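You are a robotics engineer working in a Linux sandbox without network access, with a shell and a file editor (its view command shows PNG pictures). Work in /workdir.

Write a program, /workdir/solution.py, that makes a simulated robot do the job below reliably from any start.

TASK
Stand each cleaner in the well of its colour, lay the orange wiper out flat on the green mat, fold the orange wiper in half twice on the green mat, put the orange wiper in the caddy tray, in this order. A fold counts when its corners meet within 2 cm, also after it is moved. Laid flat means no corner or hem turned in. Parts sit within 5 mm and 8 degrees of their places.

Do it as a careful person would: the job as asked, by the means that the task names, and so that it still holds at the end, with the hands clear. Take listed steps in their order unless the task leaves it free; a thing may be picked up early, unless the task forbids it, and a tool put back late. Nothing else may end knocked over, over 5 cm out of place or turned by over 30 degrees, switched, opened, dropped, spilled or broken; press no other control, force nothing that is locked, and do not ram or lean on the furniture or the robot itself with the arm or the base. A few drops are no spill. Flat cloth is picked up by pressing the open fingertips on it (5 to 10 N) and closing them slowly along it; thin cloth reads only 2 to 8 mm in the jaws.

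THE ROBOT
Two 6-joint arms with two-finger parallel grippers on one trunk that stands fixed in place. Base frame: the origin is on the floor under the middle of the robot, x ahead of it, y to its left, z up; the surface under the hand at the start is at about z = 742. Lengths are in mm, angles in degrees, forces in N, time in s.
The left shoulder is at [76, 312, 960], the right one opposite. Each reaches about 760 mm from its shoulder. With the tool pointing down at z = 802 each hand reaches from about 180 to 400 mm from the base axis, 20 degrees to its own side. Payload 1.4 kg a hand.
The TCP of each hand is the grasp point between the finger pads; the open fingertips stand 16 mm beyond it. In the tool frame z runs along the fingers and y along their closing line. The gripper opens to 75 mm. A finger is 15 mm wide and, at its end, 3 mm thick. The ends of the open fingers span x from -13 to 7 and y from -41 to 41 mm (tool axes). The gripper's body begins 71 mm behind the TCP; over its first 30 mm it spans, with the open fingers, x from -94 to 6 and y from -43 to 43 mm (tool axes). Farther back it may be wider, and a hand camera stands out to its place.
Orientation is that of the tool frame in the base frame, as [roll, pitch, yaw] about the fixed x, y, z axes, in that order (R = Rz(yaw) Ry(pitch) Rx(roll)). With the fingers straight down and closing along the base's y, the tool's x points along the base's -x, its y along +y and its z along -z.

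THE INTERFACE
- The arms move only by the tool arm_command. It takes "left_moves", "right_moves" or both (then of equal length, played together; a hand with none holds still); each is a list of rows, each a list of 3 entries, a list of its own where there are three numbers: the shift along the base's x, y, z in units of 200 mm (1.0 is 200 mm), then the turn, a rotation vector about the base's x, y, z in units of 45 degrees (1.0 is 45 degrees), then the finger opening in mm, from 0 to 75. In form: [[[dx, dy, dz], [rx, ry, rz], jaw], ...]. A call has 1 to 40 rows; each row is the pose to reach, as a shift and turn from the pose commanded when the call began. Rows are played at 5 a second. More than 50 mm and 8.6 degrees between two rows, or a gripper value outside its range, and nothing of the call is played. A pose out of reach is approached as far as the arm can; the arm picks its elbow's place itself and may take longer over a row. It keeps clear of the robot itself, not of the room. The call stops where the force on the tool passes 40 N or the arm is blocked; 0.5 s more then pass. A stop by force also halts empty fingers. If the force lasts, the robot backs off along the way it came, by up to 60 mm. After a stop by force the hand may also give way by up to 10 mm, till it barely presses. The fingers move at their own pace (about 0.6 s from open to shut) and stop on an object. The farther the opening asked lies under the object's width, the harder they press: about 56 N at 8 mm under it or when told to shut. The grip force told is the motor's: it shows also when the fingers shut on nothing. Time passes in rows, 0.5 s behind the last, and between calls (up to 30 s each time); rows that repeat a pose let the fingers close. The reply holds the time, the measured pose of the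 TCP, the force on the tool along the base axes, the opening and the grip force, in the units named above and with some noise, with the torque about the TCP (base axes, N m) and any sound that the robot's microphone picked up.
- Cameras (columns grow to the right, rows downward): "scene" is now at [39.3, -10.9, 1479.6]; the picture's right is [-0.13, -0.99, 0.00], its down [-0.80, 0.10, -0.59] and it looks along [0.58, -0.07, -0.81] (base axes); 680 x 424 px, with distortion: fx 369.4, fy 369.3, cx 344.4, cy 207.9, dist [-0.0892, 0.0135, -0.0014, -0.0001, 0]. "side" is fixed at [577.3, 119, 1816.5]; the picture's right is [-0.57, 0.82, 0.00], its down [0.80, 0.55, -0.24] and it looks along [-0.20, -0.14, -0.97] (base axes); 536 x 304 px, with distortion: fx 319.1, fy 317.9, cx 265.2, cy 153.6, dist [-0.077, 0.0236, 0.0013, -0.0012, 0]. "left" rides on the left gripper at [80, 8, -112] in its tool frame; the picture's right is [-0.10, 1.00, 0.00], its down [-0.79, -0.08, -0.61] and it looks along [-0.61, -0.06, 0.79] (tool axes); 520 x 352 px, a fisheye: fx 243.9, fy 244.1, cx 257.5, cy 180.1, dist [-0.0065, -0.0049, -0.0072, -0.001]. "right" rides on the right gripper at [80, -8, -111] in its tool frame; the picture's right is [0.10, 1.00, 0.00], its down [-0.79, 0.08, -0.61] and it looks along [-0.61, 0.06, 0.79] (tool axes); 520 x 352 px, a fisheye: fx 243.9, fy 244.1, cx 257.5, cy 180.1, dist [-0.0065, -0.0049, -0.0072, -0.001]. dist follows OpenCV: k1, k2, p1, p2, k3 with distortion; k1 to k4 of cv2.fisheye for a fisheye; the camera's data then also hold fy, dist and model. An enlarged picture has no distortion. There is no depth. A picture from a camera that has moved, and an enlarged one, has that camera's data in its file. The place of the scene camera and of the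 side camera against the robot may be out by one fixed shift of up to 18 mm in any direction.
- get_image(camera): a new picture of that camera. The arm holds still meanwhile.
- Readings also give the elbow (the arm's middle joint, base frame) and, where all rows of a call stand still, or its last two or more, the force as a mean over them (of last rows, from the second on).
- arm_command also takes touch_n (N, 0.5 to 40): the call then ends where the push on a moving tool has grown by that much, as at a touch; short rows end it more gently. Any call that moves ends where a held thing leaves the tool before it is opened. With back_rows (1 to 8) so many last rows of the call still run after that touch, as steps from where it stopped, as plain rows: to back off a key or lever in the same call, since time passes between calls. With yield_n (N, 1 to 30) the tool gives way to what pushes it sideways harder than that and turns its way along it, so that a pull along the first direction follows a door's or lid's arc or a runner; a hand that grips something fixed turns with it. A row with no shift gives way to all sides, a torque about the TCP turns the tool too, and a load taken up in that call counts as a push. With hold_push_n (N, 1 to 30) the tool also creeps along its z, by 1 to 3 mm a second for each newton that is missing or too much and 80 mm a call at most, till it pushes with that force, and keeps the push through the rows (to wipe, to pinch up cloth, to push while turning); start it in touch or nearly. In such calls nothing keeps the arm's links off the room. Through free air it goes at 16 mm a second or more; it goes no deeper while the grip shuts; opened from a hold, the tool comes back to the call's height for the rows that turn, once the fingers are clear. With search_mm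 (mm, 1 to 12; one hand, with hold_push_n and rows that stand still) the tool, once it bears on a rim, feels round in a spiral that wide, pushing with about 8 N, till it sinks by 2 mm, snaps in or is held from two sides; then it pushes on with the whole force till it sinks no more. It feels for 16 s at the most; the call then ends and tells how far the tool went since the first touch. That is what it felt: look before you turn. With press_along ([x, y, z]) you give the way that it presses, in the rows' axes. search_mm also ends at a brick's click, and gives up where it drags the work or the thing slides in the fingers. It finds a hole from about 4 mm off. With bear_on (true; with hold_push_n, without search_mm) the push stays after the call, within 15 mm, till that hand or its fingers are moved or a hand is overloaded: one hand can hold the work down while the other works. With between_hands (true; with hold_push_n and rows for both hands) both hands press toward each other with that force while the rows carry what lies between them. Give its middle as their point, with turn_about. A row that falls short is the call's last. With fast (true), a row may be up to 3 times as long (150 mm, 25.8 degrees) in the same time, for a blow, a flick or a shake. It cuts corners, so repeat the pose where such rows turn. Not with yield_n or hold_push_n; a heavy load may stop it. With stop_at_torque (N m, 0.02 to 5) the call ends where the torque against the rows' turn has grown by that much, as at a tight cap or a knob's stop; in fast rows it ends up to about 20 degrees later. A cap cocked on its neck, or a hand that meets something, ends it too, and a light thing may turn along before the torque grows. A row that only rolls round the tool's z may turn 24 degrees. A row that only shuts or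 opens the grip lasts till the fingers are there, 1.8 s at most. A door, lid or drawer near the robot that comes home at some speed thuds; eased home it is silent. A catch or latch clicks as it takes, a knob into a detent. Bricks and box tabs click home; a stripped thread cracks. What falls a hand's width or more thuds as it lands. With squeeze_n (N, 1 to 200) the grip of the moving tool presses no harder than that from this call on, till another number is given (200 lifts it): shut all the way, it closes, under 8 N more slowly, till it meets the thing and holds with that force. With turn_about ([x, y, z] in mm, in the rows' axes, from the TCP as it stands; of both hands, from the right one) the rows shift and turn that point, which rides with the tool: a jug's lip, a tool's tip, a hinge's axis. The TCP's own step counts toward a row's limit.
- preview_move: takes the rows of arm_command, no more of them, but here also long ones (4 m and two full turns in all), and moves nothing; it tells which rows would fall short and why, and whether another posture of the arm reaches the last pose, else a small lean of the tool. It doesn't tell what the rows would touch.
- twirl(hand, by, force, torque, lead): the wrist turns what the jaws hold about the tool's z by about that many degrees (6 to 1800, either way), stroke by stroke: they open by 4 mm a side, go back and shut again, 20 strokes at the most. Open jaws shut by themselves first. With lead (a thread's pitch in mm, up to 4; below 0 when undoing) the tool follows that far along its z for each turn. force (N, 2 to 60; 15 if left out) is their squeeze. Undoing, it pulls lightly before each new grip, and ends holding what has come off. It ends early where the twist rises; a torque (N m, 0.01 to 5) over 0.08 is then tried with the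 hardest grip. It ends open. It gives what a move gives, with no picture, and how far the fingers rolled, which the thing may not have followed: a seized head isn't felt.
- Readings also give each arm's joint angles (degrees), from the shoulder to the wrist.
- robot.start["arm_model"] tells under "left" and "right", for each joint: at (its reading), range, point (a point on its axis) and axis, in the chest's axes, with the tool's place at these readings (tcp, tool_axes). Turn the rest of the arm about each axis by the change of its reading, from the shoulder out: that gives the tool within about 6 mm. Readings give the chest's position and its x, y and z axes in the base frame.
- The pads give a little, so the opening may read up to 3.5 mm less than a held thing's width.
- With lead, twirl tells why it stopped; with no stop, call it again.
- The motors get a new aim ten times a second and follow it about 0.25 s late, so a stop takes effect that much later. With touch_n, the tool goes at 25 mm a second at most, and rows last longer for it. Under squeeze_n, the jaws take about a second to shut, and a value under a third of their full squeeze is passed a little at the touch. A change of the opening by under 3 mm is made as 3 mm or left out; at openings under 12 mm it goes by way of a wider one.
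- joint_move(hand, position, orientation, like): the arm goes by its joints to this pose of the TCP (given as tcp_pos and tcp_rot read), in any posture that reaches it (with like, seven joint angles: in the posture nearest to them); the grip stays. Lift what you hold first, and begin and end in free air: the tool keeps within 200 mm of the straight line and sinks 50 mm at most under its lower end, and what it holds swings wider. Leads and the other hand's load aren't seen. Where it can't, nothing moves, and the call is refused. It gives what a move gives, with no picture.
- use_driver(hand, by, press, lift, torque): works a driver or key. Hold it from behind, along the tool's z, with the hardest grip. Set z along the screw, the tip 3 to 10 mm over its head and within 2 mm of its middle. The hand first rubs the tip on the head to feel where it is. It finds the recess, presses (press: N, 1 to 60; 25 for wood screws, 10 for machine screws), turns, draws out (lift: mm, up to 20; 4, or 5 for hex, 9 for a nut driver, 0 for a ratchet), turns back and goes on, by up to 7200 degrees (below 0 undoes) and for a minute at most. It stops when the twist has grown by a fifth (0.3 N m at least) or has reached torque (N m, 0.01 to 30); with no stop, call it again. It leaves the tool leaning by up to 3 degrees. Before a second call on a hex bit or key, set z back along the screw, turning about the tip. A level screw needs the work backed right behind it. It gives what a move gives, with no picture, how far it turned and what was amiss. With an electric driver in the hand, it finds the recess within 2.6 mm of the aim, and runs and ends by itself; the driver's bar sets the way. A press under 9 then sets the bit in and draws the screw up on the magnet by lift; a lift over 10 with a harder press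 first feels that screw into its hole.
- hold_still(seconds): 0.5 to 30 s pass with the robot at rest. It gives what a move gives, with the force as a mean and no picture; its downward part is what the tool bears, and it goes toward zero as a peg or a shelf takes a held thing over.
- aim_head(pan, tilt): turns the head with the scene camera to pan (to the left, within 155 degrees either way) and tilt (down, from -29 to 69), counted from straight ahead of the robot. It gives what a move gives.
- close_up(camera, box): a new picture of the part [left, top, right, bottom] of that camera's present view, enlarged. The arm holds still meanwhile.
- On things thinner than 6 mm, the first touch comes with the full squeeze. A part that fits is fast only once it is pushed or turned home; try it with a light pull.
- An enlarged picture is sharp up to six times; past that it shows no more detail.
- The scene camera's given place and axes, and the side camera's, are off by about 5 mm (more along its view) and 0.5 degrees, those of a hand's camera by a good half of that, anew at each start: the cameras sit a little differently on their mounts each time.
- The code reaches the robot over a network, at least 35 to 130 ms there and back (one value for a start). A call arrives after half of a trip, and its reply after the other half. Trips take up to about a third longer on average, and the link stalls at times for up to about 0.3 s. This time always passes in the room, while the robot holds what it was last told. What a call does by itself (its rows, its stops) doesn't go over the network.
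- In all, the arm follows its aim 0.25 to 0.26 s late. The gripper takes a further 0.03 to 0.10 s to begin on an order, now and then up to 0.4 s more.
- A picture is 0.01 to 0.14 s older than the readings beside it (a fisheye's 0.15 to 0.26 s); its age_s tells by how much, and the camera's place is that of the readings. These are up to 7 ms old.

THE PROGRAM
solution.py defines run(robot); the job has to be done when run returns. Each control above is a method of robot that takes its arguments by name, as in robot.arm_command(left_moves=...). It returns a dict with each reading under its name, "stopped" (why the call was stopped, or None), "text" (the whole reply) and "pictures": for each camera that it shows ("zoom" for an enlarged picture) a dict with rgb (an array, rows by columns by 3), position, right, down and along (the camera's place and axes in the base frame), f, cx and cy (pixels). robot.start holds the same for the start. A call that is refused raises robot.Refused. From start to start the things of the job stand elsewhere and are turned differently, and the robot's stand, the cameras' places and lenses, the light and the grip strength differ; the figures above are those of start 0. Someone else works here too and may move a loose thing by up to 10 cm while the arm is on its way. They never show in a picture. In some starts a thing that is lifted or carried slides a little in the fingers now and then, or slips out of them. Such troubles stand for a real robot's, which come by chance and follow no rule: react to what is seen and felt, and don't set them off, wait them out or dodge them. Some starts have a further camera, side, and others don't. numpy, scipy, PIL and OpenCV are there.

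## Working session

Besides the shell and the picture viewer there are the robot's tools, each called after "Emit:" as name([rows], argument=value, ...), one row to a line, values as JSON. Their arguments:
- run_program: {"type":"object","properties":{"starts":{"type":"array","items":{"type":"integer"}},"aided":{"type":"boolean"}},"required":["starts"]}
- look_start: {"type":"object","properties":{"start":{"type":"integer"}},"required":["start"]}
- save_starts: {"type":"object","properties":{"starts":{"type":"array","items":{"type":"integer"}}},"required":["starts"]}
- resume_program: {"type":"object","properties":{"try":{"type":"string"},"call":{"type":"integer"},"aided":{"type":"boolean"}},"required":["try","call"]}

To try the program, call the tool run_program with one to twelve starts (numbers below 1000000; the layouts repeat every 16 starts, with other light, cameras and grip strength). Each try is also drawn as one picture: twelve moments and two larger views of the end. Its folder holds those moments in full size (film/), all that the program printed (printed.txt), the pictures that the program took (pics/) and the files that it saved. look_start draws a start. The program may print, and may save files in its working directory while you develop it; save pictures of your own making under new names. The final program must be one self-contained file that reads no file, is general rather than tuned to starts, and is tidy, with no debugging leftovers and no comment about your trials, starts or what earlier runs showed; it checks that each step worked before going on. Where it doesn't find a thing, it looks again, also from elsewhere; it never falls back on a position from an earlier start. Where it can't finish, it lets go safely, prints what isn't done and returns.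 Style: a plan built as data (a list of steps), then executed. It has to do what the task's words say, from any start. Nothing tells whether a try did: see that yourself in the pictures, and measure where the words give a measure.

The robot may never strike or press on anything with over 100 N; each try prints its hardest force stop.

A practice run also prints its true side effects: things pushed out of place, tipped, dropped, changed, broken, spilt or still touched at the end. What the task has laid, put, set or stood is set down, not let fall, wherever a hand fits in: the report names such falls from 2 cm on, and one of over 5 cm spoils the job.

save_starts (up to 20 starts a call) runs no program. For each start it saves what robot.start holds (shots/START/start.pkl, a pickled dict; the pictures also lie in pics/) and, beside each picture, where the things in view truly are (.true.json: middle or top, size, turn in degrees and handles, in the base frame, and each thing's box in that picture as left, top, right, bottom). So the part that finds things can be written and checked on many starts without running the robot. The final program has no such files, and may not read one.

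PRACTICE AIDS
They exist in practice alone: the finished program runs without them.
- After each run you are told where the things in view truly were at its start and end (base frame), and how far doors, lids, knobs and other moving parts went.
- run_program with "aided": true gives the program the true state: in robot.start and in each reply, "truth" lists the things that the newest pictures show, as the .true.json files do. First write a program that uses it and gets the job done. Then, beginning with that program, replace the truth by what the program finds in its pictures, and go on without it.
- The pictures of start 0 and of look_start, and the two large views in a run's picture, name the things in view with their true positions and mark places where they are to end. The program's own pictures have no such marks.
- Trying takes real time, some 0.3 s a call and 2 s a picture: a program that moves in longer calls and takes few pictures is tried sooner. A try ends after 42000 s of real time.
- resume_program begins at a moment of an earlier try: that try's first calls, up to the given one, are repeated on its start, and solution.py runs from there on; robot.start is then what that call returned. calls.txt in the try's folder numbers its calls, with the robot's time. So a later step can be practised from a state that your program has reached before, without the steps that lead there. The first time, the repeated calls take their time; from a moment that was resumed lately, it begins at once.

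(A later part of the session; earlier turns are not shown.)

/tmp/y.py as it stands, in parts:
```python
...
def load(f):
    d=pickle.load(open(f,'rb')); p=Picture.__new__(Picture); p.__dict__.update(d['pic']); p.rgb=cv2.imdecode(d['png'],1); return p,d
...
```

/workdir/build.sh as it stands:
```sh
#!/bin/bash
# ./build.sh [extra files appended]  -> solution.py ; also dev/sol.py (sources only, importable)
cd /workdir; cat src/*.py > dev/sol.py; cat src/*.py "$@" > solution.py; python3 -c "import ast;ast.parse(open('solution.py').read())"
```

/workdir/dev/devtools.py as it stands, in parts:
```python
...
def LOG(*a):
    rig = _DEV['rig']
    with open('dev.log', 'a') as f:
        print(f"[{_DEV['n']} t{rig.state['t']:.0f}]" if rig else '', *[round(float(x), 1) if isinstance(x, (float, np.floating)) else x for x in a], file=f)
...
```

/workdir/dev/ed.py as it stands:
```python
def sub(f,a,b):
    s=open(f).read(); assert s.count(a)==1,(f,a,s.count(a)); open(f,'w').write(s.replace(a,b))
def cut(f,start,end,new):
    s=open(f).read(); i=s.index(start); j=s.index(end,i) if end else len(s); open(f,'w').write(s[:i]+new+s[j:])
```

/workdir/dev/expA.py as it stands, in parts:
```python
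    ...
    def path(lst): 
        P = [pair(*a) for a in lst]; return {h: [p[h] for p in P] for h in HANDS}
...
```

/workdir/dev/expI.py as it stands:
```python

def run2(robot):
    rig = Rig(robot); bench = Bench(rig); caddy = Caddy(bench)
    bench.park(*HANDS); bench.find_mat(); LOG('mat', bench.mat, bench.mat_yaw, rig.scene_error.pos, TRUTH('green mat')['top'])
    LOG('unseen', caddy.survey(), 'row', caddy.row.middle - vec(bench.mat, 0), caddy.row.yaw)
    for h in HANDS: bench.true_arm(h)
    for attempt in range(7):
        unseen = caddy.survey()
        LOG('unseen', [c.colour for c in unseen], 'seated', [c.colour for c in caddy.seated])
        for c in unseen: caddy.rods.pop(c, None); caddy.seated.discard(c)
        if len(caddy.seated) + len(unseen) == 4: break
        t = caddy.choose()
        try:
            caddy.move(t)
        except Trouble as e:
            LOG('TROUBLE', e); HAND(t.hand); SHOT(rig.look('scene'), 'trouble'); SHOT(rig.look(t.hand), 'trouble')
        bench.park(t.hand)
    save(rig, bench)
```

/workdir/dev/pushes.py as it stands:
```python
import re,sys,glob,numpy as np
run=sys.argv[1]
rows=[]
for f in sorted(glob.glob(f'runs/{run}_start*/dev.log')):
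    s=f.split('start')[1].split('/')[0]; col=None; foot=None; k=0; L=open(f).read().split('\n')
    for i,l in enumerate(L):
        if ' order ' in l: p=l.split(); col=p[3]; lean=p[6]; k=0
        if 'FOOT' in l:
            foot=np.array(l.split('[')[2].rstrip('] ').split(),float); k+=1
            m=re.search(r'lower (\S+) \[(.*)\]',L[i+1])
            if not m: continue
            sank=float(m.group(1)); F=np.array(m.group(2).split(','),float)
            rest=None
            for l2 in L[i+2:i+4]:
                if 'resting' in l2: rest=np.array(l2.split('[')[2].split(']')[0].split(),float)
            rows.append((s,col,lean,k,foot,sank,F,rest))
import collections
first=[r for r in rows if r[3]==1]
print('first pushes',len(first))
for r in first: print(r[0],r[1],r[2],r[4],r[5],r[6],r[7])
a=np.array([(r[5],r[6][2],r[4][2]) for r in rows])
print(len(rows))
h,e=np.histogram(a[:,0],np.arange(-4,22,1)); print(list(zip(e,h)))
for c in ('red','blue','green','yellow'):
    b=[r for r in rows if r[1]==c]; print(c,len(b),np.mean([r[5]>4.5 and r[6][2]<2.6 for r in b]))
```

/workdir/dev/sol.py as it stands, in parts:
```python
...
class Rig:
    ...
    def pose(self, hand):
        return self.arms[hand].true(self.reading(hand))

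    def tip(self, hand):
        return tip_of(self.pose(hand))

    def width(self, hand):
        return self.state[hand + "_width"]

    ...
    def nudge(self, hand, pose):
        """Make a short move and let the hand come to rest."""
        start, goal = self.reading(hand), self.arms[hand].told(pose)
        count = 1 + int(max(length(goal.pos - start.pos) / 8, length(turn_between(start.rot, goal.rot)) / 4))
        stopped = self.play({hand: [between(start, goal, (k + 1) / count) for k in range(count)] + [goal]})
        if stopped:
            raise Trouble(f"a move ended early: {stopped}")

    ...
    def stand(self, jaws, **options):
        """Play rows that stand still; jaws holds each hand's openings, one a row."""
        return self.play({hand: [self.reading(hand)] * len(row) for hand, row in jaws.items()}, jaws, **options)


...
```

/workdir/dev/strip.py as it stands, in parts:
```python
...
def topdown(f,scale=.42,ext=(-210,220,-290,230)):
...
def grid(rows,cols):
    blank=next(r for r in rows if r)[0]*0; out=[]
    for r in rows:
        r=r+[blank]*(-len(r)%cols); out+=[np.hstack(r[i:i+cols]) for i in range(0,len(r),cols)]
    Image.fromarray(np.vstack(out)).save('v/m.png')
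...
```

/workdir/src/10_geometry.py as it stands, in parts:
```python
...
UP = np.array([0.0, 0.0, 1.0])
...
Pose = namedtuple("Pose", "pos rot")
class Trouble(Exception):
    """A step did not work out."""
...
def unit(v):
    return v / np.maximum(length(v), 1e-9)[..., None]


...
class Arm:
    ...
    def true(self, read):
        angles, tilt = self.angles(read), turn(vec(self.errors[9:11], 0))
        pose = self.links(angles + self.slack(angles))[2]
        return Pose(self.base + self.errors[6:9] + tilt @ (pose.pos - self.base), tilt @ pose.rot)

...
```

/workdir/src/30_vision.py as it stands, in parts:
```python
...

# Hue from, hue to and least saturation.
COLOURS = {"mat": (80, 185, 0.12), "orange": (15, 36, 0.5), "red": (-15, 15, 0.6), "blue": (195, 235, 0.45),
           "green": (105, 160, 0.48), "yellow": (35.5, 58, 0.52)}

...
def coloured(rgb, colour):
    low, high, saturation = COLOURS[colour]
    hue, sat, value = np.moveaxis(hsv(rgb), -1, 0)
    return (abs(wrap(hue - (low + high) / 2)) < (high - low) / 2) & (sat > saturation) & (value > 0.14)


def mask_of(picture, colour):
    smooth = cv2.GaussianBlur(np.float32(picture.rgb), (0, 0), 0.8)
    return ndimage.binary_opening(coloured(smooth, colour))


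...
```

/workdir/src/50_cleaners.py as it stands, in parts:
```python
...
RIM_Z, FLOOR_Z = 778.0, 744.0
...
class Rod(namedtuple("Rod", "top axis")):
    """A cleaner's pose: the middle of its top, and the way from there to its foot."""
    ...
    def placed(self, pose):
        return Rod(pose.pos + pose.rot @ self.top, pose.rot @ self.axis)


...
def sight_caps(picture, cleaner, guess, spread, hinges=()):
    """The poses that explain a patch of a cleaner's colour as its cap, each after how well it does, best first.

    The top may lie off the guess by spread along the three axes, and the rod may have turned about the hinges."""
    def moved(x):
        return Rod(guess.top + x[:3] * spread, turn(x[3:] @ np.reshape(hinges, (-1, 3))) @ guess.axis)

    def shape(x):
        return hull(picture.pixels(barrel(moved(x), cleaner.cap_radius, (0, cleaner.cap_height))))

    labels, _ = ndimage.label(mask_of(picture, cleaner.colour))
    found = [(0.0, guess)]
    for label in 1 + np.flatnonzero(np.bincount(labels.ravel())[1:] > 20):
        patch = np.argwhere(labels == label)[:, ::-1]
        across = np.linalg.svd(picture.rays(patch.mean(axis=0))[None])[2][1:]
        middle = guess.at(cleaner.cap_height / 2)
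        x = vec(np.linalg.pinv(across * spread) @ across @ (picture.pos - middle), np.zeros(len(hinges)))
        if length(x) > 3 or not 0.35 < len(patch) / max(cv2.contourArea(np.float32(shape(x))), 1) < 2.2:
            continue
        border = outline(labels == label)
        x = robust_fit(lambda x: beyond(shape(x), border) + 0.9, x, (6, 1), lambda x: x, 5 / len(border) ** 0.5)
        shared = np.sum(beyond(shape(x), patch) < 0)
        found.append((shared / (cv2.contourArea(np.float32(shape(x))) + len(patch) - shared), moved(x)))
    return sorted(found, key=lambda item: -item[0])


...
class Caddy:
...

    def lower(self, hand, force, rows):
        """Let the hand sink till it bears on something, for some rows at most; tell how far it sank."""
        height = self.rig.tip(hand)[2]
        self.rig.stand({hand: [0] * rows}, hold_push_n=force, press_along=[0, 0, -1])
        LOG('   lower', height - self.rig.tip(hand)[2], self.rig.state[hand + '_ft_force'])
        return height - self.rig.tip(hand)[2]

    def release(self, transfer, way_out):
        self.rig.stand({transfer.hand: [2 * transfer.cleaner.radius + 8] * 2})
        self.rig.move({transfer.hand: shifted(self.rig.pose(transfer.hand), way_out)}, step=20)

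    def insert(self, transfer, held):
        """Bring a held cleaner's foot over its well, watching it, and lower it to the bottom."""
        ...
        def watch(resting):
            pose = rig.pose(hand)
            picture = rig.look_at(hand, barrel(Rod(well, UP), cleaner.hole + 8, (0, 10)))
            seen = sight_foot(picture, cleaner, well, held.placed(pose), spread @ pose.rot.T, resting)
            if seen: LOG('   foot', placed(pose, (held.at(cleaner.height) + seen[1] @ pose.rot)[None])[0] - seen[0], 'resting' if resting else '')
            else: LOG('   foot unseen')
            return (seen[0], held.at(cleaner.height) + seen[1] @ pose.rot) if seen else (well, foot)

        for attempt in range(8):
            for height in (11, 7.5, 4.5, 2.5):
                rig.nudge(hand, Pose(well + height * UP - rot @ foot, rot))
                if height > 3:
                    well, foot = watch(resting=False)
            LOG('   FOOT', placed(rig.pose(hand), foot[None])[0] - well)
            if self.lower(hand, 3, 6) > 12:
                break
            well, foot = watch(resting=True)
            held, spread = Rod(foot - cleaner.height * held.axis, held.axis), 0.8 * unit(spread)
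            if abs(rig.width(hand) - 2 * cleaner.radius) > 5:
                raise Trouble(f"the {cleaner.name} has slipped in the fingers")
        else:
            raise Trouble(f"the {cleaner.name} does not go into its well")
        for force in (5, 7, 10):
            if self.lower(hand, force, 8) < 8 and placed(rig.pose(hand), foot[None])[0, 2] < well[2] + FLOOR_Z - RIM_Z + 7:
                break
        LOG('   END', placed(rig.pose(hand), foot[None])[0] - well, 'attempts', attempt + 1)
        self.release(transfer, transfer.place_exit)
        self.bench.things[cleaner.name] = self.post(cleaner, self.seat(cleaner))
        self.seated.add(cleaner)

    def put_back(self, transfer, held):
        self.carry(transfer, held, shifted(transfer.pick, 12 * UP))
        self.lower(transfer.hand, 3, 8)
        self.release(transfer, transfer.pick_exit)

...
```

```bash
cd /workdir
python - <<'EOF'
import sys; sys.path.insert(0,'dev')
from ed import *
f='src/30_vision.py'
sub(f,'''# Hue from, hue to and least saturation.
COLOURS = {"mat": (80, 185, 0.12), "orange": (15, 36, 0.5), "red": (-15, 15, 0.6), "blue": (195, 235, 0.45),
           "green": (105, 160, 0.48), "yellow": (35.5, 58, 0.52)}''','''# Hue from, hue to, least saturation and least brightness.
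COLOURS = {"mat": (80, 185, 0.12, 0.14), "orange": (15, 36, 0.5, 0.14), "red": (-15, 15, 0.6, 0.14),
           "blue": (195, 235, 0.45, 0.14), "green": (105, 160, 0.48, 0.14), "yellow": (35.5, 58, 0.52, 0.26)}''')
sub(f,'low, high, saturation = COLOURS','low, high, saturation, brightness = COLOURS')
sub(f,'(value > 0.14)','(value > brightness)')
f='src/50_cleaners.py'
sub(f,'''    labels, _ = ndimage.label(mask_of(picture, cleaner.colour))
''','''    brush = cv2.getStructuringElement(cv2.MORPH_ELLIPSE, (1 + 2 * int(np.ptp(shape(np.zeros(3 + len(hinges))), axis=0).min() / 9),) * 2)
    labels, _ = ndimage.label(cv2.morphologyEx(np.uint8(mask_of(picture, cleaner.colour)), cv2.MORPH_OPEN, brush))
''')
cut(f,'    def lower(self, hand, force, rows):','    def release(','''    def lower(self, hand, forces):
        """Let the hand sink, with these forces in turn, till it bears on something."""
        for force in forces:
            height = self.rig.tip(hand)[2]
            self.rig.stand({hand: [0] * (3 + force)}, hold_push_n=force, press_along=[0, 0, -1])
            LOG('   lower', height - self.rig.tip(hand)[2], self.rig.state[hand + '_ft_force'])
            if height - self.rig.tip(hand)[2] < 0.8 * force + 1:
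                return

''')
cut(f,'        for attempt in range(8):','        LOG(\'   END\'','''        def depth():
            return well[2] - placed(rig.pose(hand), foot[None])[0, 2]

        for attempt in range(6):
            for height in (11, 7.5, 4.5, 2.5):
                rig.nudge(hand, Pose(well + height * UP - rot @ foot, rot))
                if height > 3:
                    well, foot = watch(resting=False)
            LOG('   FOOT', placed(rig.pose(hand), foot[None])[0] - well)
            self.lower(hand, (3, 4, 5, 5))
            if depth() > 7:
                break
            well, foot = watch(resting=True)
            held, spread = Rod(foot - cleaner.height * held.axis, held.axis), 0.8 * unit(spread)
            if abs(rig.width(hand) - 2 * cleaner.radius) > 5:
                raise Trouble(f"the {cleaner.name} has slipped in the fingers")
        else:
            raise Trouble(f"the {cleaner.name} does not go into its well")
        if depth() < RIM_Z - FLOOR_Z - 6:
            self.lower(hand, (8, 8))
''')
sub(f,'self.lower(transfer.hand, 3, 8)','self.lower(transfer.hand, (3, 3, 3, 3))')
EOF
cat src/60_cloth.py dev/expG.py
```

```text
# ---------------------------------------------------------------- the wiper

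# A pinch: its spot, the wished heading of the closing line and its tolerance, and the opening. With sweep 0 the
# fingers meet at the spot; with 1 the finger that the heading points to stays there and the other comes to it.
Hold = namedtuple("Hold", "spot across play opening sweep", defaults=(56, 0))
Stance = namedtuple("Stance", "pose opening shift")


class Outline:
    """The wiper's outline on the table, anticlockwise, a point every 2 mm."""

    def __init__(self, points):
        points = ndimage.gaussian_filter1d(points, 1.0, axis=0, mode="wrap")
        if cv2.contourArea(np.float32(points), True) < 0:
            points = points[::-1]
        closed = np.vstack([points, points[:1]])
        walked = np.cumsum(vec(0, length(np.diff(closed, axis=0))))
        steps = np.arange(0, walked[-1], 2.0)
        self.points = np.stack([np.interp(steps, walked, closed[:, k]) for k in (0, 1)], axis=-1)
        self.share = cv2.contourArea(np.float32(self.points)) / WIPER_SIZE ** 2
        self.middle = self.points.mean(axis=0)
        self.bend = self.turning(15)

    def __getitem__(self, k):
        return self.points[k % len(self.points)]

    def turning(self, span):
        """By how many degrees the outline turns at each of its points."""
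        k = np.arange(len(self.points))
        return wrap(heading(self[k + span] - self[k]) - heading(self[k] - self[k - span]))

    def inward(self, k):
        return unit(leftward(unit(self[k + 18] - self[k]) - unit(self[k - 18] - self[k])))

    def vertex(self, k):
        """Where the two hems that end near point k meet, and the ways in which they leave it."""
        (a, onward), (b, backward) = [self.line(k + way * np.arange(6, 28)) for way in (1, -1)]
        meet = a + onward * ((b - a) @ leftward(backward)) / (onward @ leftward(backward) or 1e-9)
        return (meet if length(meet - self[k]) < 8 else self[k]), onward, backward

    def line(self, indices):
        points = self[indices]
        way = np.linalg.svd(points - points.mean(axis=0))[2][0]
        return points.mean(axis=0), way * np.sign(way @ (points[-1] - points[0]))

    def corners(self):
        """The places where the outline comes to a point, each with how far it is from a clean right angle."""
        peaks = (self.bend == ndimage.maximum_filter1d(self.bend, 25, mode="wrap")) & (self.bend > 45)
        flaw = 0.6 * abs(self.bend - 90) + 0.7 * np.maximum(65 - self.turning(5), 0)
        return [(k, flaw[k]) for k in np.flatnonzero(peaks)]

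    def straight_from(self, k, way):
        """The far end of the nearly straight stretch that runs from point k one way, and its worth."""
        best = (-np.inf, k)
        for count in range(40, 175):
            end = (k + way * count) % len(self.points)
            chord = self[end] - self[k]
            bulge = abs((self[k + way * np.arange(count)] - self[k]) @ leftward(unit(chord))).max()
            if length(chord) > WIPER_SIZE + 12 or bulge > 36:
                break
            best = max(best, (length(chord) - 4 * bulge + 0.6 * min(self.bend[end], 90), end))
        return best[::-1]


class Wiper:
    """Handling of the orange wiper."""

    def __init__(self, bench):
        self.bench, self.rig = bench, bench.rig
        self.last_held = []

    def outline(self, tag="outline"):
        area = at_height(self.bench.on_mat(vec(-215, -215, 260, 260), vec(-380, 260, -380, 260)), MAT_Z)
        picture = self.rig.look_at("scene", area)
        points = picture.places(outline(largest(mask_of(picture, "orange"))), MAT_Z + 3)
        if len(points) < 40:
            raise Trouble("the wiper is not to be seen")
        shape = Outline(points)
        SEEN(self, picture, tag, shape.points)
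        return shape

    def stance(self, hand, hold, walls=()):
        """The way, nearest to the one wished for, to set both fingertips on the table; or None."""
        azimuths, leans = (grid.ravel() for grid in np.meshgrid(np.arange(-180, 180, 5.0), np.arange(-40, 61, 5.0)))
        off = wrap(azimuths + 90 - hold.across, 180)
        centres = hold.spot - hold.sweep * hold.opening / 2 * toward(hold.across + off)
        poses = tip_pose(at_height(centres, MAT_Z + 2), tool(azimuths, leans))
        room = self.rig.arms[hand].room(poses)
        cost = (abs(off) * 10 / hold.play + 1.5 * np.maximum(abs(off) - hold.play, 0) + 0.5 * abs(leans)
                + 0.1 * abs(azimuths + 45 * SIDE[hand]) + 3 * np.maximum(12 - room, 0))
        pose = self.bench.cheapest(poses, np.where(room > 4, cost, np.inf), hold.opening, walls)
        return pose and Stance(pose, hold.opening, at_height(hold.spot - tip_of(pose)[:2], 0))

    def stances(self, holds):
        walls = walls_between({hand: hold.spot for hand, hold in holds.items()})
        found = {hand: self.stance(hand, hold, walls[hand]) for hand, hold in holds.items()}
        return found if all(found.values()) else None

    def pinch(self, stances):
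        """Press the open fingertips on the cloth, shut them and lift a little; tell which hands have cloth."""
        rig = self.rig
        self.bench.travel({hand: shifted(stance.pose, 26 * UP) for hand, stance in stances.items()},
                          {hand: stance.opening for hand, stance in stances.items()})
        rig.settle({hand: shifted(stance.pose, 13 * UP) for hand, stance in stances.items()}, within=2.5)
        rig.stand({hand: [stance.opening] * 8 for hand, stance in stances.items()}, hold_push_n=6, press_along=[0, 0, -1])
        for hand in stances: HAND(hand, f'down {tip_of(stances[hand].pose)}')
        self.floor = {hand: rig.tip(hand)[2] for hand in stances}
        for _ in range(3):
            jaws = {hand: rig.width(hand) * vec(np.linspace(1, 0, 8), 0, 0) for hand in stances}
            tracks = {hand: [shifted(rig.reading(hand), stance.shift * (jaws[hand][0] - jaw) / stance.opening)
                             for jaw in jaws[hand]] for hand, stance in stances.items()}
            if not rig.play(tracks, jaws, hold_push_n=6, press_along=[0, 0, -1]):
                break
        for hand in stances: HAND(hand, 'shut')
        rig.try_move({hand: shifted(rig.pose(hand), 30 * UP) for hand in stances}, step=15)
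        for hand in stances: HAND(hand, 'up')
        return self.holding(stances)

    def holding(self, hands=HANDS):
        return [hand for hand in hands if self.rig.jaw[hand] == 0 and self.rig.width(hand) > 1.0]

    def carry(self, paths, azimuths=None, step=36):
        """Lead the fingertips along their paths, turning the hands to these azimuths on the first leg."""
        rig = self.rig
        first = {hand: heading(-leftward(rig.pose(hand).rot[:2, 1])) for hand in paths}
        last = {**first, **(azimuths or {})}
        points = {hand: np.vstack([rig.tip(hand), *path]) for hand, path in paths.items()}
        routes = {hand: [] for hand in paths}
        for leg in range(len(next(iter(paths.values())))):
            count = int(max(length(way[leg + 1] - way[leg]) for way in points.values()) / 70) + 1
            for share in np.arange(1, count + 1) / count:
                tips = {hand: way[leg] + share * (way[leg + 1] - way[leg]) for hand, way in points.items()}
                for hand, walls in walls_between(tips).items():
                    azimuth = last[hand] if leg else first[hand] + share * (last[hand] - first[hand])
                    routes[hand].append(self.bench.aloft(hand, tips[hand], tool(azimuth, 0), walls=walls, opening=4,
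                                                         after=(routes[hand] or [rig.pose(hand)])[-1]))
        rig.move(routes, step)

    def let_go(self, hands, opening=40):
        self.last_held = [self.rig.tip(hand)[:2] for hand in hands]
        self.rig.stand(dict.fromkeys(hands, [opening / 2, opening]))
        self.bench.park(*hands)

    def stretch(self):
        """Draw the hands apart till the cloth between them is taut; tell how far apart they are then."""
        rig = self.rig
        for rows in (8, 20, 20):
            before = rig.tip("right")
            rig.stand({"right": [0] * rows}, hold_push_n=3, press_along=unit(at_height(before - rig.tip("left"), 0)).tolist())
            gap = length(rig.tip("right") - rig.tip("left"))
            LOG('stretch', length(rig.tip("right") - before), 'gap', gap)
            if length(rig.tip("right") - before) < 2.2 * rows or gap > 380 or len(self.holding()) < 2:
                break
        return gap

def P3(bench, x, y, z): return at_height(bench.on_mat(x, y), MAT_Z + z)
def TC(bench): return np.array(TRUTH('orange wiper')['own_corners']) - vec(TRUTH('green mat')['top'])

def drag(w, shape):
    rig, bench = w.rig, w.bench; X = 365 - bench.mat[0]; b = shape.points; c = shape.middle
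    free = np.min([length(b - p) for p in w.last_held], axis=0) if w.last_held else length(b - c) - .5 * np.maximum(b[:, 0] - c[0], 0)
    k = np.argmax(free + .3 * np.clip(shape.bend, 0, 90) - 2 * np.maximum(215 - b[:, 0], 0))
    st = w.stances({'right': Hold(b[k] + shape.inward(k) * 20, heading(shape.inward(k)), 60)})
    if not st: raise Trouble('no stance')
    MARK([b[k]]); left = c[1] < bench.mat[1] - 110
    if w.pinch(st):
        path = [(-320, 420), (-210, 370), (160, 40), (172, 18)] if left else [(170, 410), (60, 360), (-305, 40), (-320, 18)]
        w.carry({'right': [at_height(rig.tip('right'), 950), P3(bench, X, *path[0])]})
        w.carry({'right': [P3(bench, X, *p) for p in path[1:]]})
    w.let_go(['right'])

def corner_hold(shape, k, other, G):
    c, u, v = shape.vertex(k)
    if abs(v @ unit(other - c)) > abs(u @ unit(other - c)): u, v = v, u
    d = unit(u + v)
    return {0: Hold(c + 14 * d, heading(d), 30, 56, 0), 1: Hold(c + 22 * d, heading(d) + 90, 12, 46, 0), 2: Hold(c + 34 * u + 8 * v, heading(u), 12, 50, 1),
            3: Hold(c + 11 * u + 24 * v, heading(v), 12, 46, 1), 4: Hold(c + 30 * d, heading(d), 12, 46, 1)}[G]

def pairs(w, shape, G):
    found = []
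    for k, flaw in shape.corners():
        free = min([280] + [length(shape[k] - p) for p in w.last_held])
        for way in (1, -1):
            end, worth = shape.straight_from(k, way)
            free2 = min([280] + [length(shape[end] - p) for p in w.last_held]); skew = abs(wrap(heading(shape[end] - shape[k]) - 90, 180))
            found.append((0.3 * worth + 0.2 * free + 0.12 * free2 - flaw - 0.15 * skew, k, end, flaw, worth, free))
    for score, k, end, flaw, worth, free in sorted(found, reverse=True):
        if score < 60: break
        along = unit(shape[end] - shape[k]); holds = []
        for j, o in ((k, end), (end, k)):
            if shape.bend[j] > 45: holds.append(corner_hold(shape, j, shape[o], G))
            else: holds.append(Hold(shape[j] + 8 * shape.inward(j) - (25 if shape.bend[j] < -10 else 0) * along, heading(along) + 90, 45))
        if length(holds[0].spot - holds[1].spot) < 95: continue
        holds.sort(key=lambda h: -h.spot[1])
        for order in (holds, holds[::-1]):
            line = heading(order[0].spot - order[1].spot)
            st = abs(wrap(line - 90)) < 85 and w.stances(dict(zip(HANDS, order)))
            if st:
                LOG('PAIR score', score, 'flaw', flaw, 'worth', worth, 'free', free, 'len', length(shape[end] - shape[k]), 'bend', shape.bend[k], shape.bend[end], 'line', line)
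                MARK([h.spot for h in holds]); return st

def lay(w, st, G, R, flip, watch):
    rig, bench = w.rig, w.bench; X = lambda x: x - bench.mat[0]; c0 = TC(bench)
    ids = [np.argmin(length(c0[:, :2] + bench.mat - (tip_of(st[h].pose) + st[h].shift)[:2])) for h in HANDS]
    body = np.sign(c0[:, 0].mean() + bench.mat[0] - np.mean([st[h].pose.pos[0] for h in HANDS]))
    held = w.pinch(st)
    if len(held) < 2:
        LOG('MISS', held); rig.move({h: shifted(rig.pose(h), -12 * UP) for h in HANDS}); w.let_go(HANDS); w.last_held = []; return
    def both(lst, az=None, step=36):
        w.carry({h: [P3(bench, x, y + SIDE[h] * gap / 2, z) for x, y, gap, z in lst] for h in HANDS}, az, step)
    gap = length(rig.tip('left') - rig.tip('right')); turned = wrap(90 - heading(rig.tip('left') - rig.tip('right')))
    now = {h: heading(-leftward(rig.pose(h).rot[:2, 1])) + turned for h in HANDS}
    way = -1 if G == 0 else (body if flip else -body)
    az = {'left': -85, 'right': 85 if now['right'] > -10 else -85}
    if G in (1, 2): az = {h: np.clip(now[h], -100, 70) for h in HANDS} if G == 2 or not flip else {h: -now[h] if abs(now[h]) < 60 else now[h] for h in HANDS}
    w.carry({h: [at_height(rig.tip(h), MAT_Z + 120)] for h in HANDS})
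    top = np.hypot(285, max(265 - gap, 0)) + 20
    both([(X(430), max(125 - gap / 2, 0), gap - 8, top)], az)
    gap = w.stretch() - 3; y = max(125 - gap / 2, 0); depth = np.hypot(280, max(265 - gap, 0)); ws = [rig.width(h) for h in HANDS]
    start = min(215, X(600)) if way < 0 else max(-200, X(215)); end = 140 if way > 0 else -140 if gap > 220 else max(-140, X(262))
    both([(start, y, gap, depth + 10)], step=25); rig.wait(.8); SHOT(rig.look('scene'), 'hang'); LOG('hang', rig.tip('left') - vec(bench.mat, 742), TC(bench).round().tolist())
    h = {1: 24, 2: 12, 3: 12}[R]
    path = [(start + 55 * way, y, gap, depth - 15), (end - 35 * way, y, gap, h + 16), (end, y, gap, h)]
    if watch:
        for p in [path[0]] + list(np.linspace(path[0], path[1], 6)[1:]) + [path[2]]:
            both([p], step=24); SHOT(rig.look('right'), 'watch'); LOG('watch', rig.tip('left') - vec(bench.mat, 742), TC(bench).round().tolist())
    else: both(path, step=26)
    c1 = TC(bench); tips = [rig.tip(h) - vec(bench.mat, 742) for h in HANDS]
    if R == 2 and G:
        rig.stand(dict.fromkeys(HANDS, vec([0] * 7, np.linspace(0, 50, 8), 50)), hold_push_n=4, press_along=[0, 0, -1])
        rig.move({h: shifted(rig.pose(h), 30 * UP) for h in HANDS}, step=15); w.let_go(HANDS, 50)
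    elif R == 3 and G:
        rig.try_move({h: shifted(rig.pose(h), vec(way * 18, SIDE[h] * 20, 0)) for h in HANDS}, step=8, jaws=dict.fromkeys(HANDS, 16)); w.let_go(HANDS, 16)
    else: w.let_go(HANDS, 45)
    return dict(ids=ids, way=way, gap=gap, ws=ws, tips=tips, c1=c1, c0=c0)

def run2(robot):
    rig, bench, w = setup(robot); rng = np.random.default_rng(START + 50); last = None; trials = []; watched = False
    for step in range(16):
        shape = w.outline(f's{step}' + (f' G{last["G"]}R{last["R"]}F{last["flip"]}' if last and last['G'] else ''))
        if last: last.update(c2=TC(bench), open=TRUTH('orange wiper')['lies_open'], step=step); trials.append(last); KEEP('trials', trials); last = None
        if rig.state['t'] > 370: break
        G = rng.choice([1, 2, 3, 3, 4, 4]) if shape.share > .66 else 0; R = rng.choice([1, 2, 3]) if G else 1; flip = rng.choice([0, 1])
        try:
            st = step and pairs(w, shape, G)
            if st:
                watch = G and not watched and START % 3 == 0; watched = watched or watch
                last = lay(w, st, G, R, flip, watch)
                if last: last.update(G=G, R=R, flip=flip, share=shape.share)
            else: drag(w, shape)
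        except Trouble as e:
            LOG('TROUBLE', e); HAND('left'); HAND('right')
            held = w.holding()
            if held: rig.try_move({h: bench.aloft(h, at_height(rig.tip(h), 790), rig.pose(h).rot) for h in held})
            w.let_go(HANDS); w.last_held = []
```

```bash
cd /workdir && python dev/trials.py 013 | cut -c1-170 | grep -E "G ?[34]" | head -30; python - <<'EOF'
import json
for t in json.load(open('/workdir/shots/0/pics/000_scene.true.json'))['things']:
    if 'wiper' in t['name'] or 'caddy' in t['name'] or 'tray' in t['name']: print(t)
EOF
cat dev/trials.py; sed -n 14,29p dev/strip.py
```

```text
G3R1F0 s 1/5  way+1 sh0.86->0.93 gap271 w[1.1, 2.0] rel [ 2. -3.  6.] [-0.  8.  6.] end [16. 10. 12.] [12.  5.  8.] far [235.  12.] [254.   1.]
G3R1F0 s14/4  way+1 sh0.85->0.99 gap285 w[1.6, 1.3] rel [-5. 10.  6.] [-2.  4. -5.] end [15.  5.  4.] [11.  4.  3.] far [281.   1.] [267.  21.]
G3R1F1 s 2/8  way+1 sh0.97->0.98 gap283 w[1.7, 1.7] rel [  4. -14.  18.] [-6. -6.  0.] end [ 37. -13.   1.] [40.  5.  7.] far [243.   7.] [236.   8.]
G3R1F1 s 4/8  way-1 sh0.87->0.35 gap265 w[1.5, 0.0] rel [-0. 13.  5.] [-236. -340.   -0.] end [ 7. 10. 15.] [-235. -340.   23.] far [184.   2.] [249.   1.]
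G3R1F1 s 6/3  way-1 sh0.83->0.98 gap260 w[1.9, 1.6] rel [ 4. 14. -2.] [ 1. 18. -4.] end [26. 13. 13.] [15. 17. 12.] far [282.   1.] [250.  11.]
G3R1F1 s 8/7  way-1 sh0.84->1.00 gap245 w[1.5, 2.3] rel [ -6. -13.  11.] [ 6.  7. -3.] end [24. 37.  4.] [30. 11. 14.] far [258.  10.] [265.   1.]
G3R2F0 s 7/6  way-1 sh0.95->0.91 gap275 w[1.9, 3.2] rel [-0.  0. -7.] [-19.   6.   4.] end [4. 4. 1.] [-5.  4.  1.] far [254.  12.] [237.   1.]
G3R2F0 s11/11 way-1 sh0.89->0.97 gap252 w[1.6, 2.2] rel [0. 3. 1.] [ 1. 18.  4.] end [10.  3.  1.] [14. 18.  7.] far [275.   5.] [276.  16.]
G3R3F1 s 6/8  way-1 sh0.86->0.89 gap267 w[1.6, 1.9] rel [ -5. -14.   4.] [ 1. 18. -8.] end [ 13. -14.  14.] [ 3. 18. 14.] far [253.  10.] [257.   1.]
G3R3F1 s 7/4  way-1 sh0.96->0.99 gap273 w[1.6, 2.2] rel [1. 5. 6.] [-19.  13.  -8.] end [15.  6.  1.] [-2. 13. 15.] far [282.   8.] [284.   1.]
G3R3F1 s 8/3  way-1 sh0.73->0.99 gap265 w[1.9, 2.7] rel [ 3.  8. -1.] [ 6.  7. -4.] end [14. 17.  1.] [21.  6. 16.] far [256.   7.] [278.   1.]
G3R3F1 s 8/5  way+1 sh0.85->0.91 gap269 w[2.7, 1.5] rel [-2.  0. -4.] [-7.  8. 11.] end [12. 10. 11.] [13. 10.  1.] far [277.   1.] [234.  17.]
G3R3F1 s14/9  way-1 sh0.91->0.97 gap270 w[1.6, 1.8] rel [ 2.  1. -3.] [ 4. -0. 16.] end [15.  5.  2.] [27. 10.  1.] far [277.   1.] [260.   4.]
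G4R1F0 s 1/7  way+1 sh0.82->0.97 gap239 w[2.3, 1.8] rel [-3. 17. 12.] [3. 4. 3.] end [26. 24.  7.] [ 8. 18.  8.] far [252.   6.] [270.  24.]
G4R1F0 s 2/7  way+1 sh0.88->0.98 gap214 w[1.5, 1.9] rel [ 7. 43.  9.] [-2.  6.  4.] end [14. 50.  5.] [ 8. 11.  2.] far [250.  16.] [273.   1.]
G4R1F0 s 6/9  way+1 sh0.88->0.96 gap267 w[2.2, 2.9] rel [-4.  3. 16.] [-0. -7. -2.] end [24.  6. 17.] [23. -3.  1.] far [244.  17.] [246.   1.]
G4R1F1 s 3/5  way-1 sh0.90->0.74 gap253 w[2.1, 2.3] rel [ 3. 21.  1.] [-3. -4.  5.] end [-11.  26.   1.] [-33.  -7.  10.] far [158.  13.] [253.   3.]
G4R1F1 s 3/8  way+1 sh0.67->0.78 gap238 w[2.7, 1.9] rel [-19.  -1.  31.] [ -4. -12.   8.] end [-1. -4. 27.] [-13.   9.  23.] far [186.   1.] [197.   1.]
G4R1F1 s 4/7  way-1 sh0.82->0.88 gap244 w[2.7, 2.3] rel [ 5. 17. 19.] [-1.  2. -7.] end [21. 15. 46.] [-6.  4. 18.] far [256.   4.] [234.   1.]
G4R1F1 s 5/8  way+1 sh0.93->0.72 gap227 w[2.2, 1.8] rel [-3.  9. -3.] [ 0. -1. -3.] end [-12.  16.  10.] [-14.  15.  12.] far [178.   7.] [241.   1.]
G4R2F0 s 0/5  way+1 sh0.79->0.95 gap273 w[1.4, 1.8] rel [-4.  1.  4.] [ 16. -17.   7.] end [ 5.  3. 14.] [31. -8. 14.] far [271.  10.] [244.  11.]
G4R2F0 s 2/9  way-1 sh0.97->0.89 gap229 w[1.7, 2.5] rel [2. 4. 2.] [-1.  8.  9.] end [30. 11. 15.] [-15.  20.  10.] far [232.   5.] [246.   6.]
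G4R2F0 s 3/6  way+1 sh0.72->0.88 gap234 w[2.1, 1.9] rel [-20.  12.  13.] [ 1. -1. 12.] end [ 3. 23. 13.] [16. 16.  3.] far [220.  13.] [246.   9.]
G4R2F0 s 7/5  way+1 sh0.97->0.95 gap255 w[2.2, 2.2] rel [ 5. -9.  7.] [-5. -1.  1.] end [21.  5. 14.] [5. 3. 1.] far [254.  13.] [270.   1.]
G4R2F1 s 1/8  way+1 sh0.97->0.80 gap239 w[1.8, 1.8] rel [ 1. 21. 12.] [ -8. -10.  20.] end [-11.  30.  28.] [-23. -21.  12.] far [195.   1.] [213.   5.]
G4R2F1 s 6/4  way-1 sh0.96->0.85 gap253 w[2.2, 1.9] rel [-3.  2. 18.] [-0. -8. -4.] end [ 0.  8. 26.] [-9.  9. 20.] far [257.   3.] [236.   1.]
G4R2F1 s 8/11 way+1 sh0.70->0.76 gap250 w[1.5, 1.5] rel [-1. -5.  9.] [-5.  2.  3.] end [14. -5.  5.] [-2. 18.  5.] far [186.   1.] [251.   1.]
G4R2F1 s11/4  way-1 sh0.89->0.97 gap240 w[2.4, 1.9] rel [-1.  1. 12.] [-4. -3.  7.] end [19. 17.  8.] [25. 18. 10.] far [247.   1.] [264.   1.]
G4R2F1 s11/10 way+1 sh0.76->0.90 gap267 w[1.1, 1.6] rel [ 1. -9. 13.] [ 0. -3. 13.] end [ 21. -18.  15.] [17.  9. 13.] far [249.   1.] [255.   4.]
G4R3F0 s 0/6  way-1 sh0.94->0.99 gap229 w[1.8, 1.8] rel [ -4. -12.  11.] [ 2. 14. -2.] end [17. 36.  6.] [ 6. 18.  1.] far [265.  15.] [277.  11.]
{'name': 'orange wiper', 'centre': [439.0, -210.0, 762.0], 'corners': [[341.0, -248.0, 756.0], [426.0, -303.0, 745.0], [526.0, -153.0, 743.0], [414.0, -125.0, 751.0]], 'top_z': 802.0, 'own_corners': [[526.0, -153.0, 743.0], [497.0, -240.0, 743.0], [386.0, -220.0, 743.0], [422.0, -128.0, 752.0]], 'lies_open': 0.26, 'box': [373, 223, 451, 284]}
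{'name': 'caddy tray', 'top': [344.0, 180.0, 744.0], 'size': [192.0, 192.0], 'yaw': 90.0}
import pickle,glob,sys,numpy as np
np.set_printoptions(precision=0,suppress=True,linewidth=220)
rows=[]
for f in sorted(glob.glob(f'runs/{sys.argv[1]}_start*/trials.pkl'),key=lambda x:int(x.split('start')[1].split('/')[0])):
    for t in pickle.load(open(f,'rb')):
        rows.append((t['G'],t['R'],t['flip'],f.split('start')[1].split('/')[0],t))
for G,R,F,s,t in sorted(rows,key=lambda r:r[:3]):
    if not G: continue
    c1,c2,ids=t['c1'],t['c2'],t['ids']; oth=[i for i in range(4) if i not in ids]
    print(f"G{G}R{R}F{F} s{s:>2}/{t['step']:<2} way{t['way']:+.0f} sh{t['share']:.2f}->{t['open']:.2f} gap{t['gap']:.0f} w{t['ws']}",'rel',*[(c1[i]-t['tips'][k])*[t['way'],1-2*k,1] for k,i in enumerate(ids)],'end',*[(c2[i]-t['tips'][k]*[1,1,0])*[t['way'],1-2*k,1] for k,i in enumerate(ids)],'far',*[np.round([(c2[i,0]-t['tips'][0][0])*-t['way'],c2[i,2]]) for i in oth])
        off=mat-d['truth']['green mat']['top'][:2]
        for i,c in enumerate(t['own_corners']): cv2.circle(im,to(vec(c[:2])+off),2,[(255,0,0),(0,0,255),(120,0,0),(0,200,255)][i],-1)
    for q in d['extra'].get('spots',[]): cv2.drawMarker(im,to(q),(0,0,0),cv2.MARKER_TILTED_CROSS,6,1)
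    cv2.putText(im,f.split('/')[1].split('start')[1]+' '+f.split('/')[-1][4:-4]+(' %d%%'%(t['lies_open']*(100 if t['lies_open']<=1.01 else 1)) if t else ''),(2,11),0,.38,(0,0,0),1)
    return im,to,d
def shots(run,s): return [f for f in sorted(glob.glob(f'runs/{run}_start{s}/my/*.pkl')) if (pickle.load(open(f,'rb'))['extra'] or {}).get('mat') is not None]
def grid(rows,cols):
    blank=next(r for r in rows if r)[0]*0; out=[]
    for r in rows:
        r=r+[blank]*(-len(r)%cols); out+=[np.hstack(r[i:i+cols]) for i in range(0,len(r),cols)]
    Image.fromarray(np.vstack(out)).save('v/m.png')
if __name__=='__main__':
    run=sys.argv[1]; a,b=map(int,sys.argv[2].split(':')); scale=float(sys.argv[3])
    starts=sys.argv[4:] or sorted((x.split('start')[1] for x in glob.glob(f'runs/{run}_start*')),key=int)
    rows=[[topdown(f,scale)[0] for f in shots(run,s)[a:b or None]] for s in starts]
    grid(rows,max(map(len,rows)))
```

```bash
cd /workdir && ./build.sh dev/devtools.py dev/setup.py dev/expI.py && python - <<'EOF'
import sys,glob; sys.path.insert(0,'dev')
from strip import *
ims=[]
for s,k in ((8,7),(7,4),(8,3),(14,4),(14,9),(6,3),(11,11),(0,6)):
    f=glob.glob(f'runs/013_start{s}/my/*_s{k} *.pkl')[0]
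    im,to,d=topdown(f,1.0,(-190,190,-190,190)); ims.append(im); print(s,k,d['n'],f)
grid([ims],4)
EOF
```

```text
8 7 137 runs/013_start8/my/013_s7 G3R1F1.pkl
7 4 92 runs/013_start7/my/008_s4 G3R3F1.pkl
8 3 75 runs/013_start8/my/006_s3 G3R3F1.pkl
14 4 89 runs/013_start14/my/008_s4 G3R1F0.pkl
14 9 171 runs/013_start14/my/018_s9 G3R3F1.pkl
6 3 88 runs/013_start6/my/013_s3 G3R1F1.pkl
11 11 194 runs/013_start11/my/020_s11 G3R2F0.pkl
0 6 139 runs/013_start0/my/019_s6 G4R3F0.pkl
```

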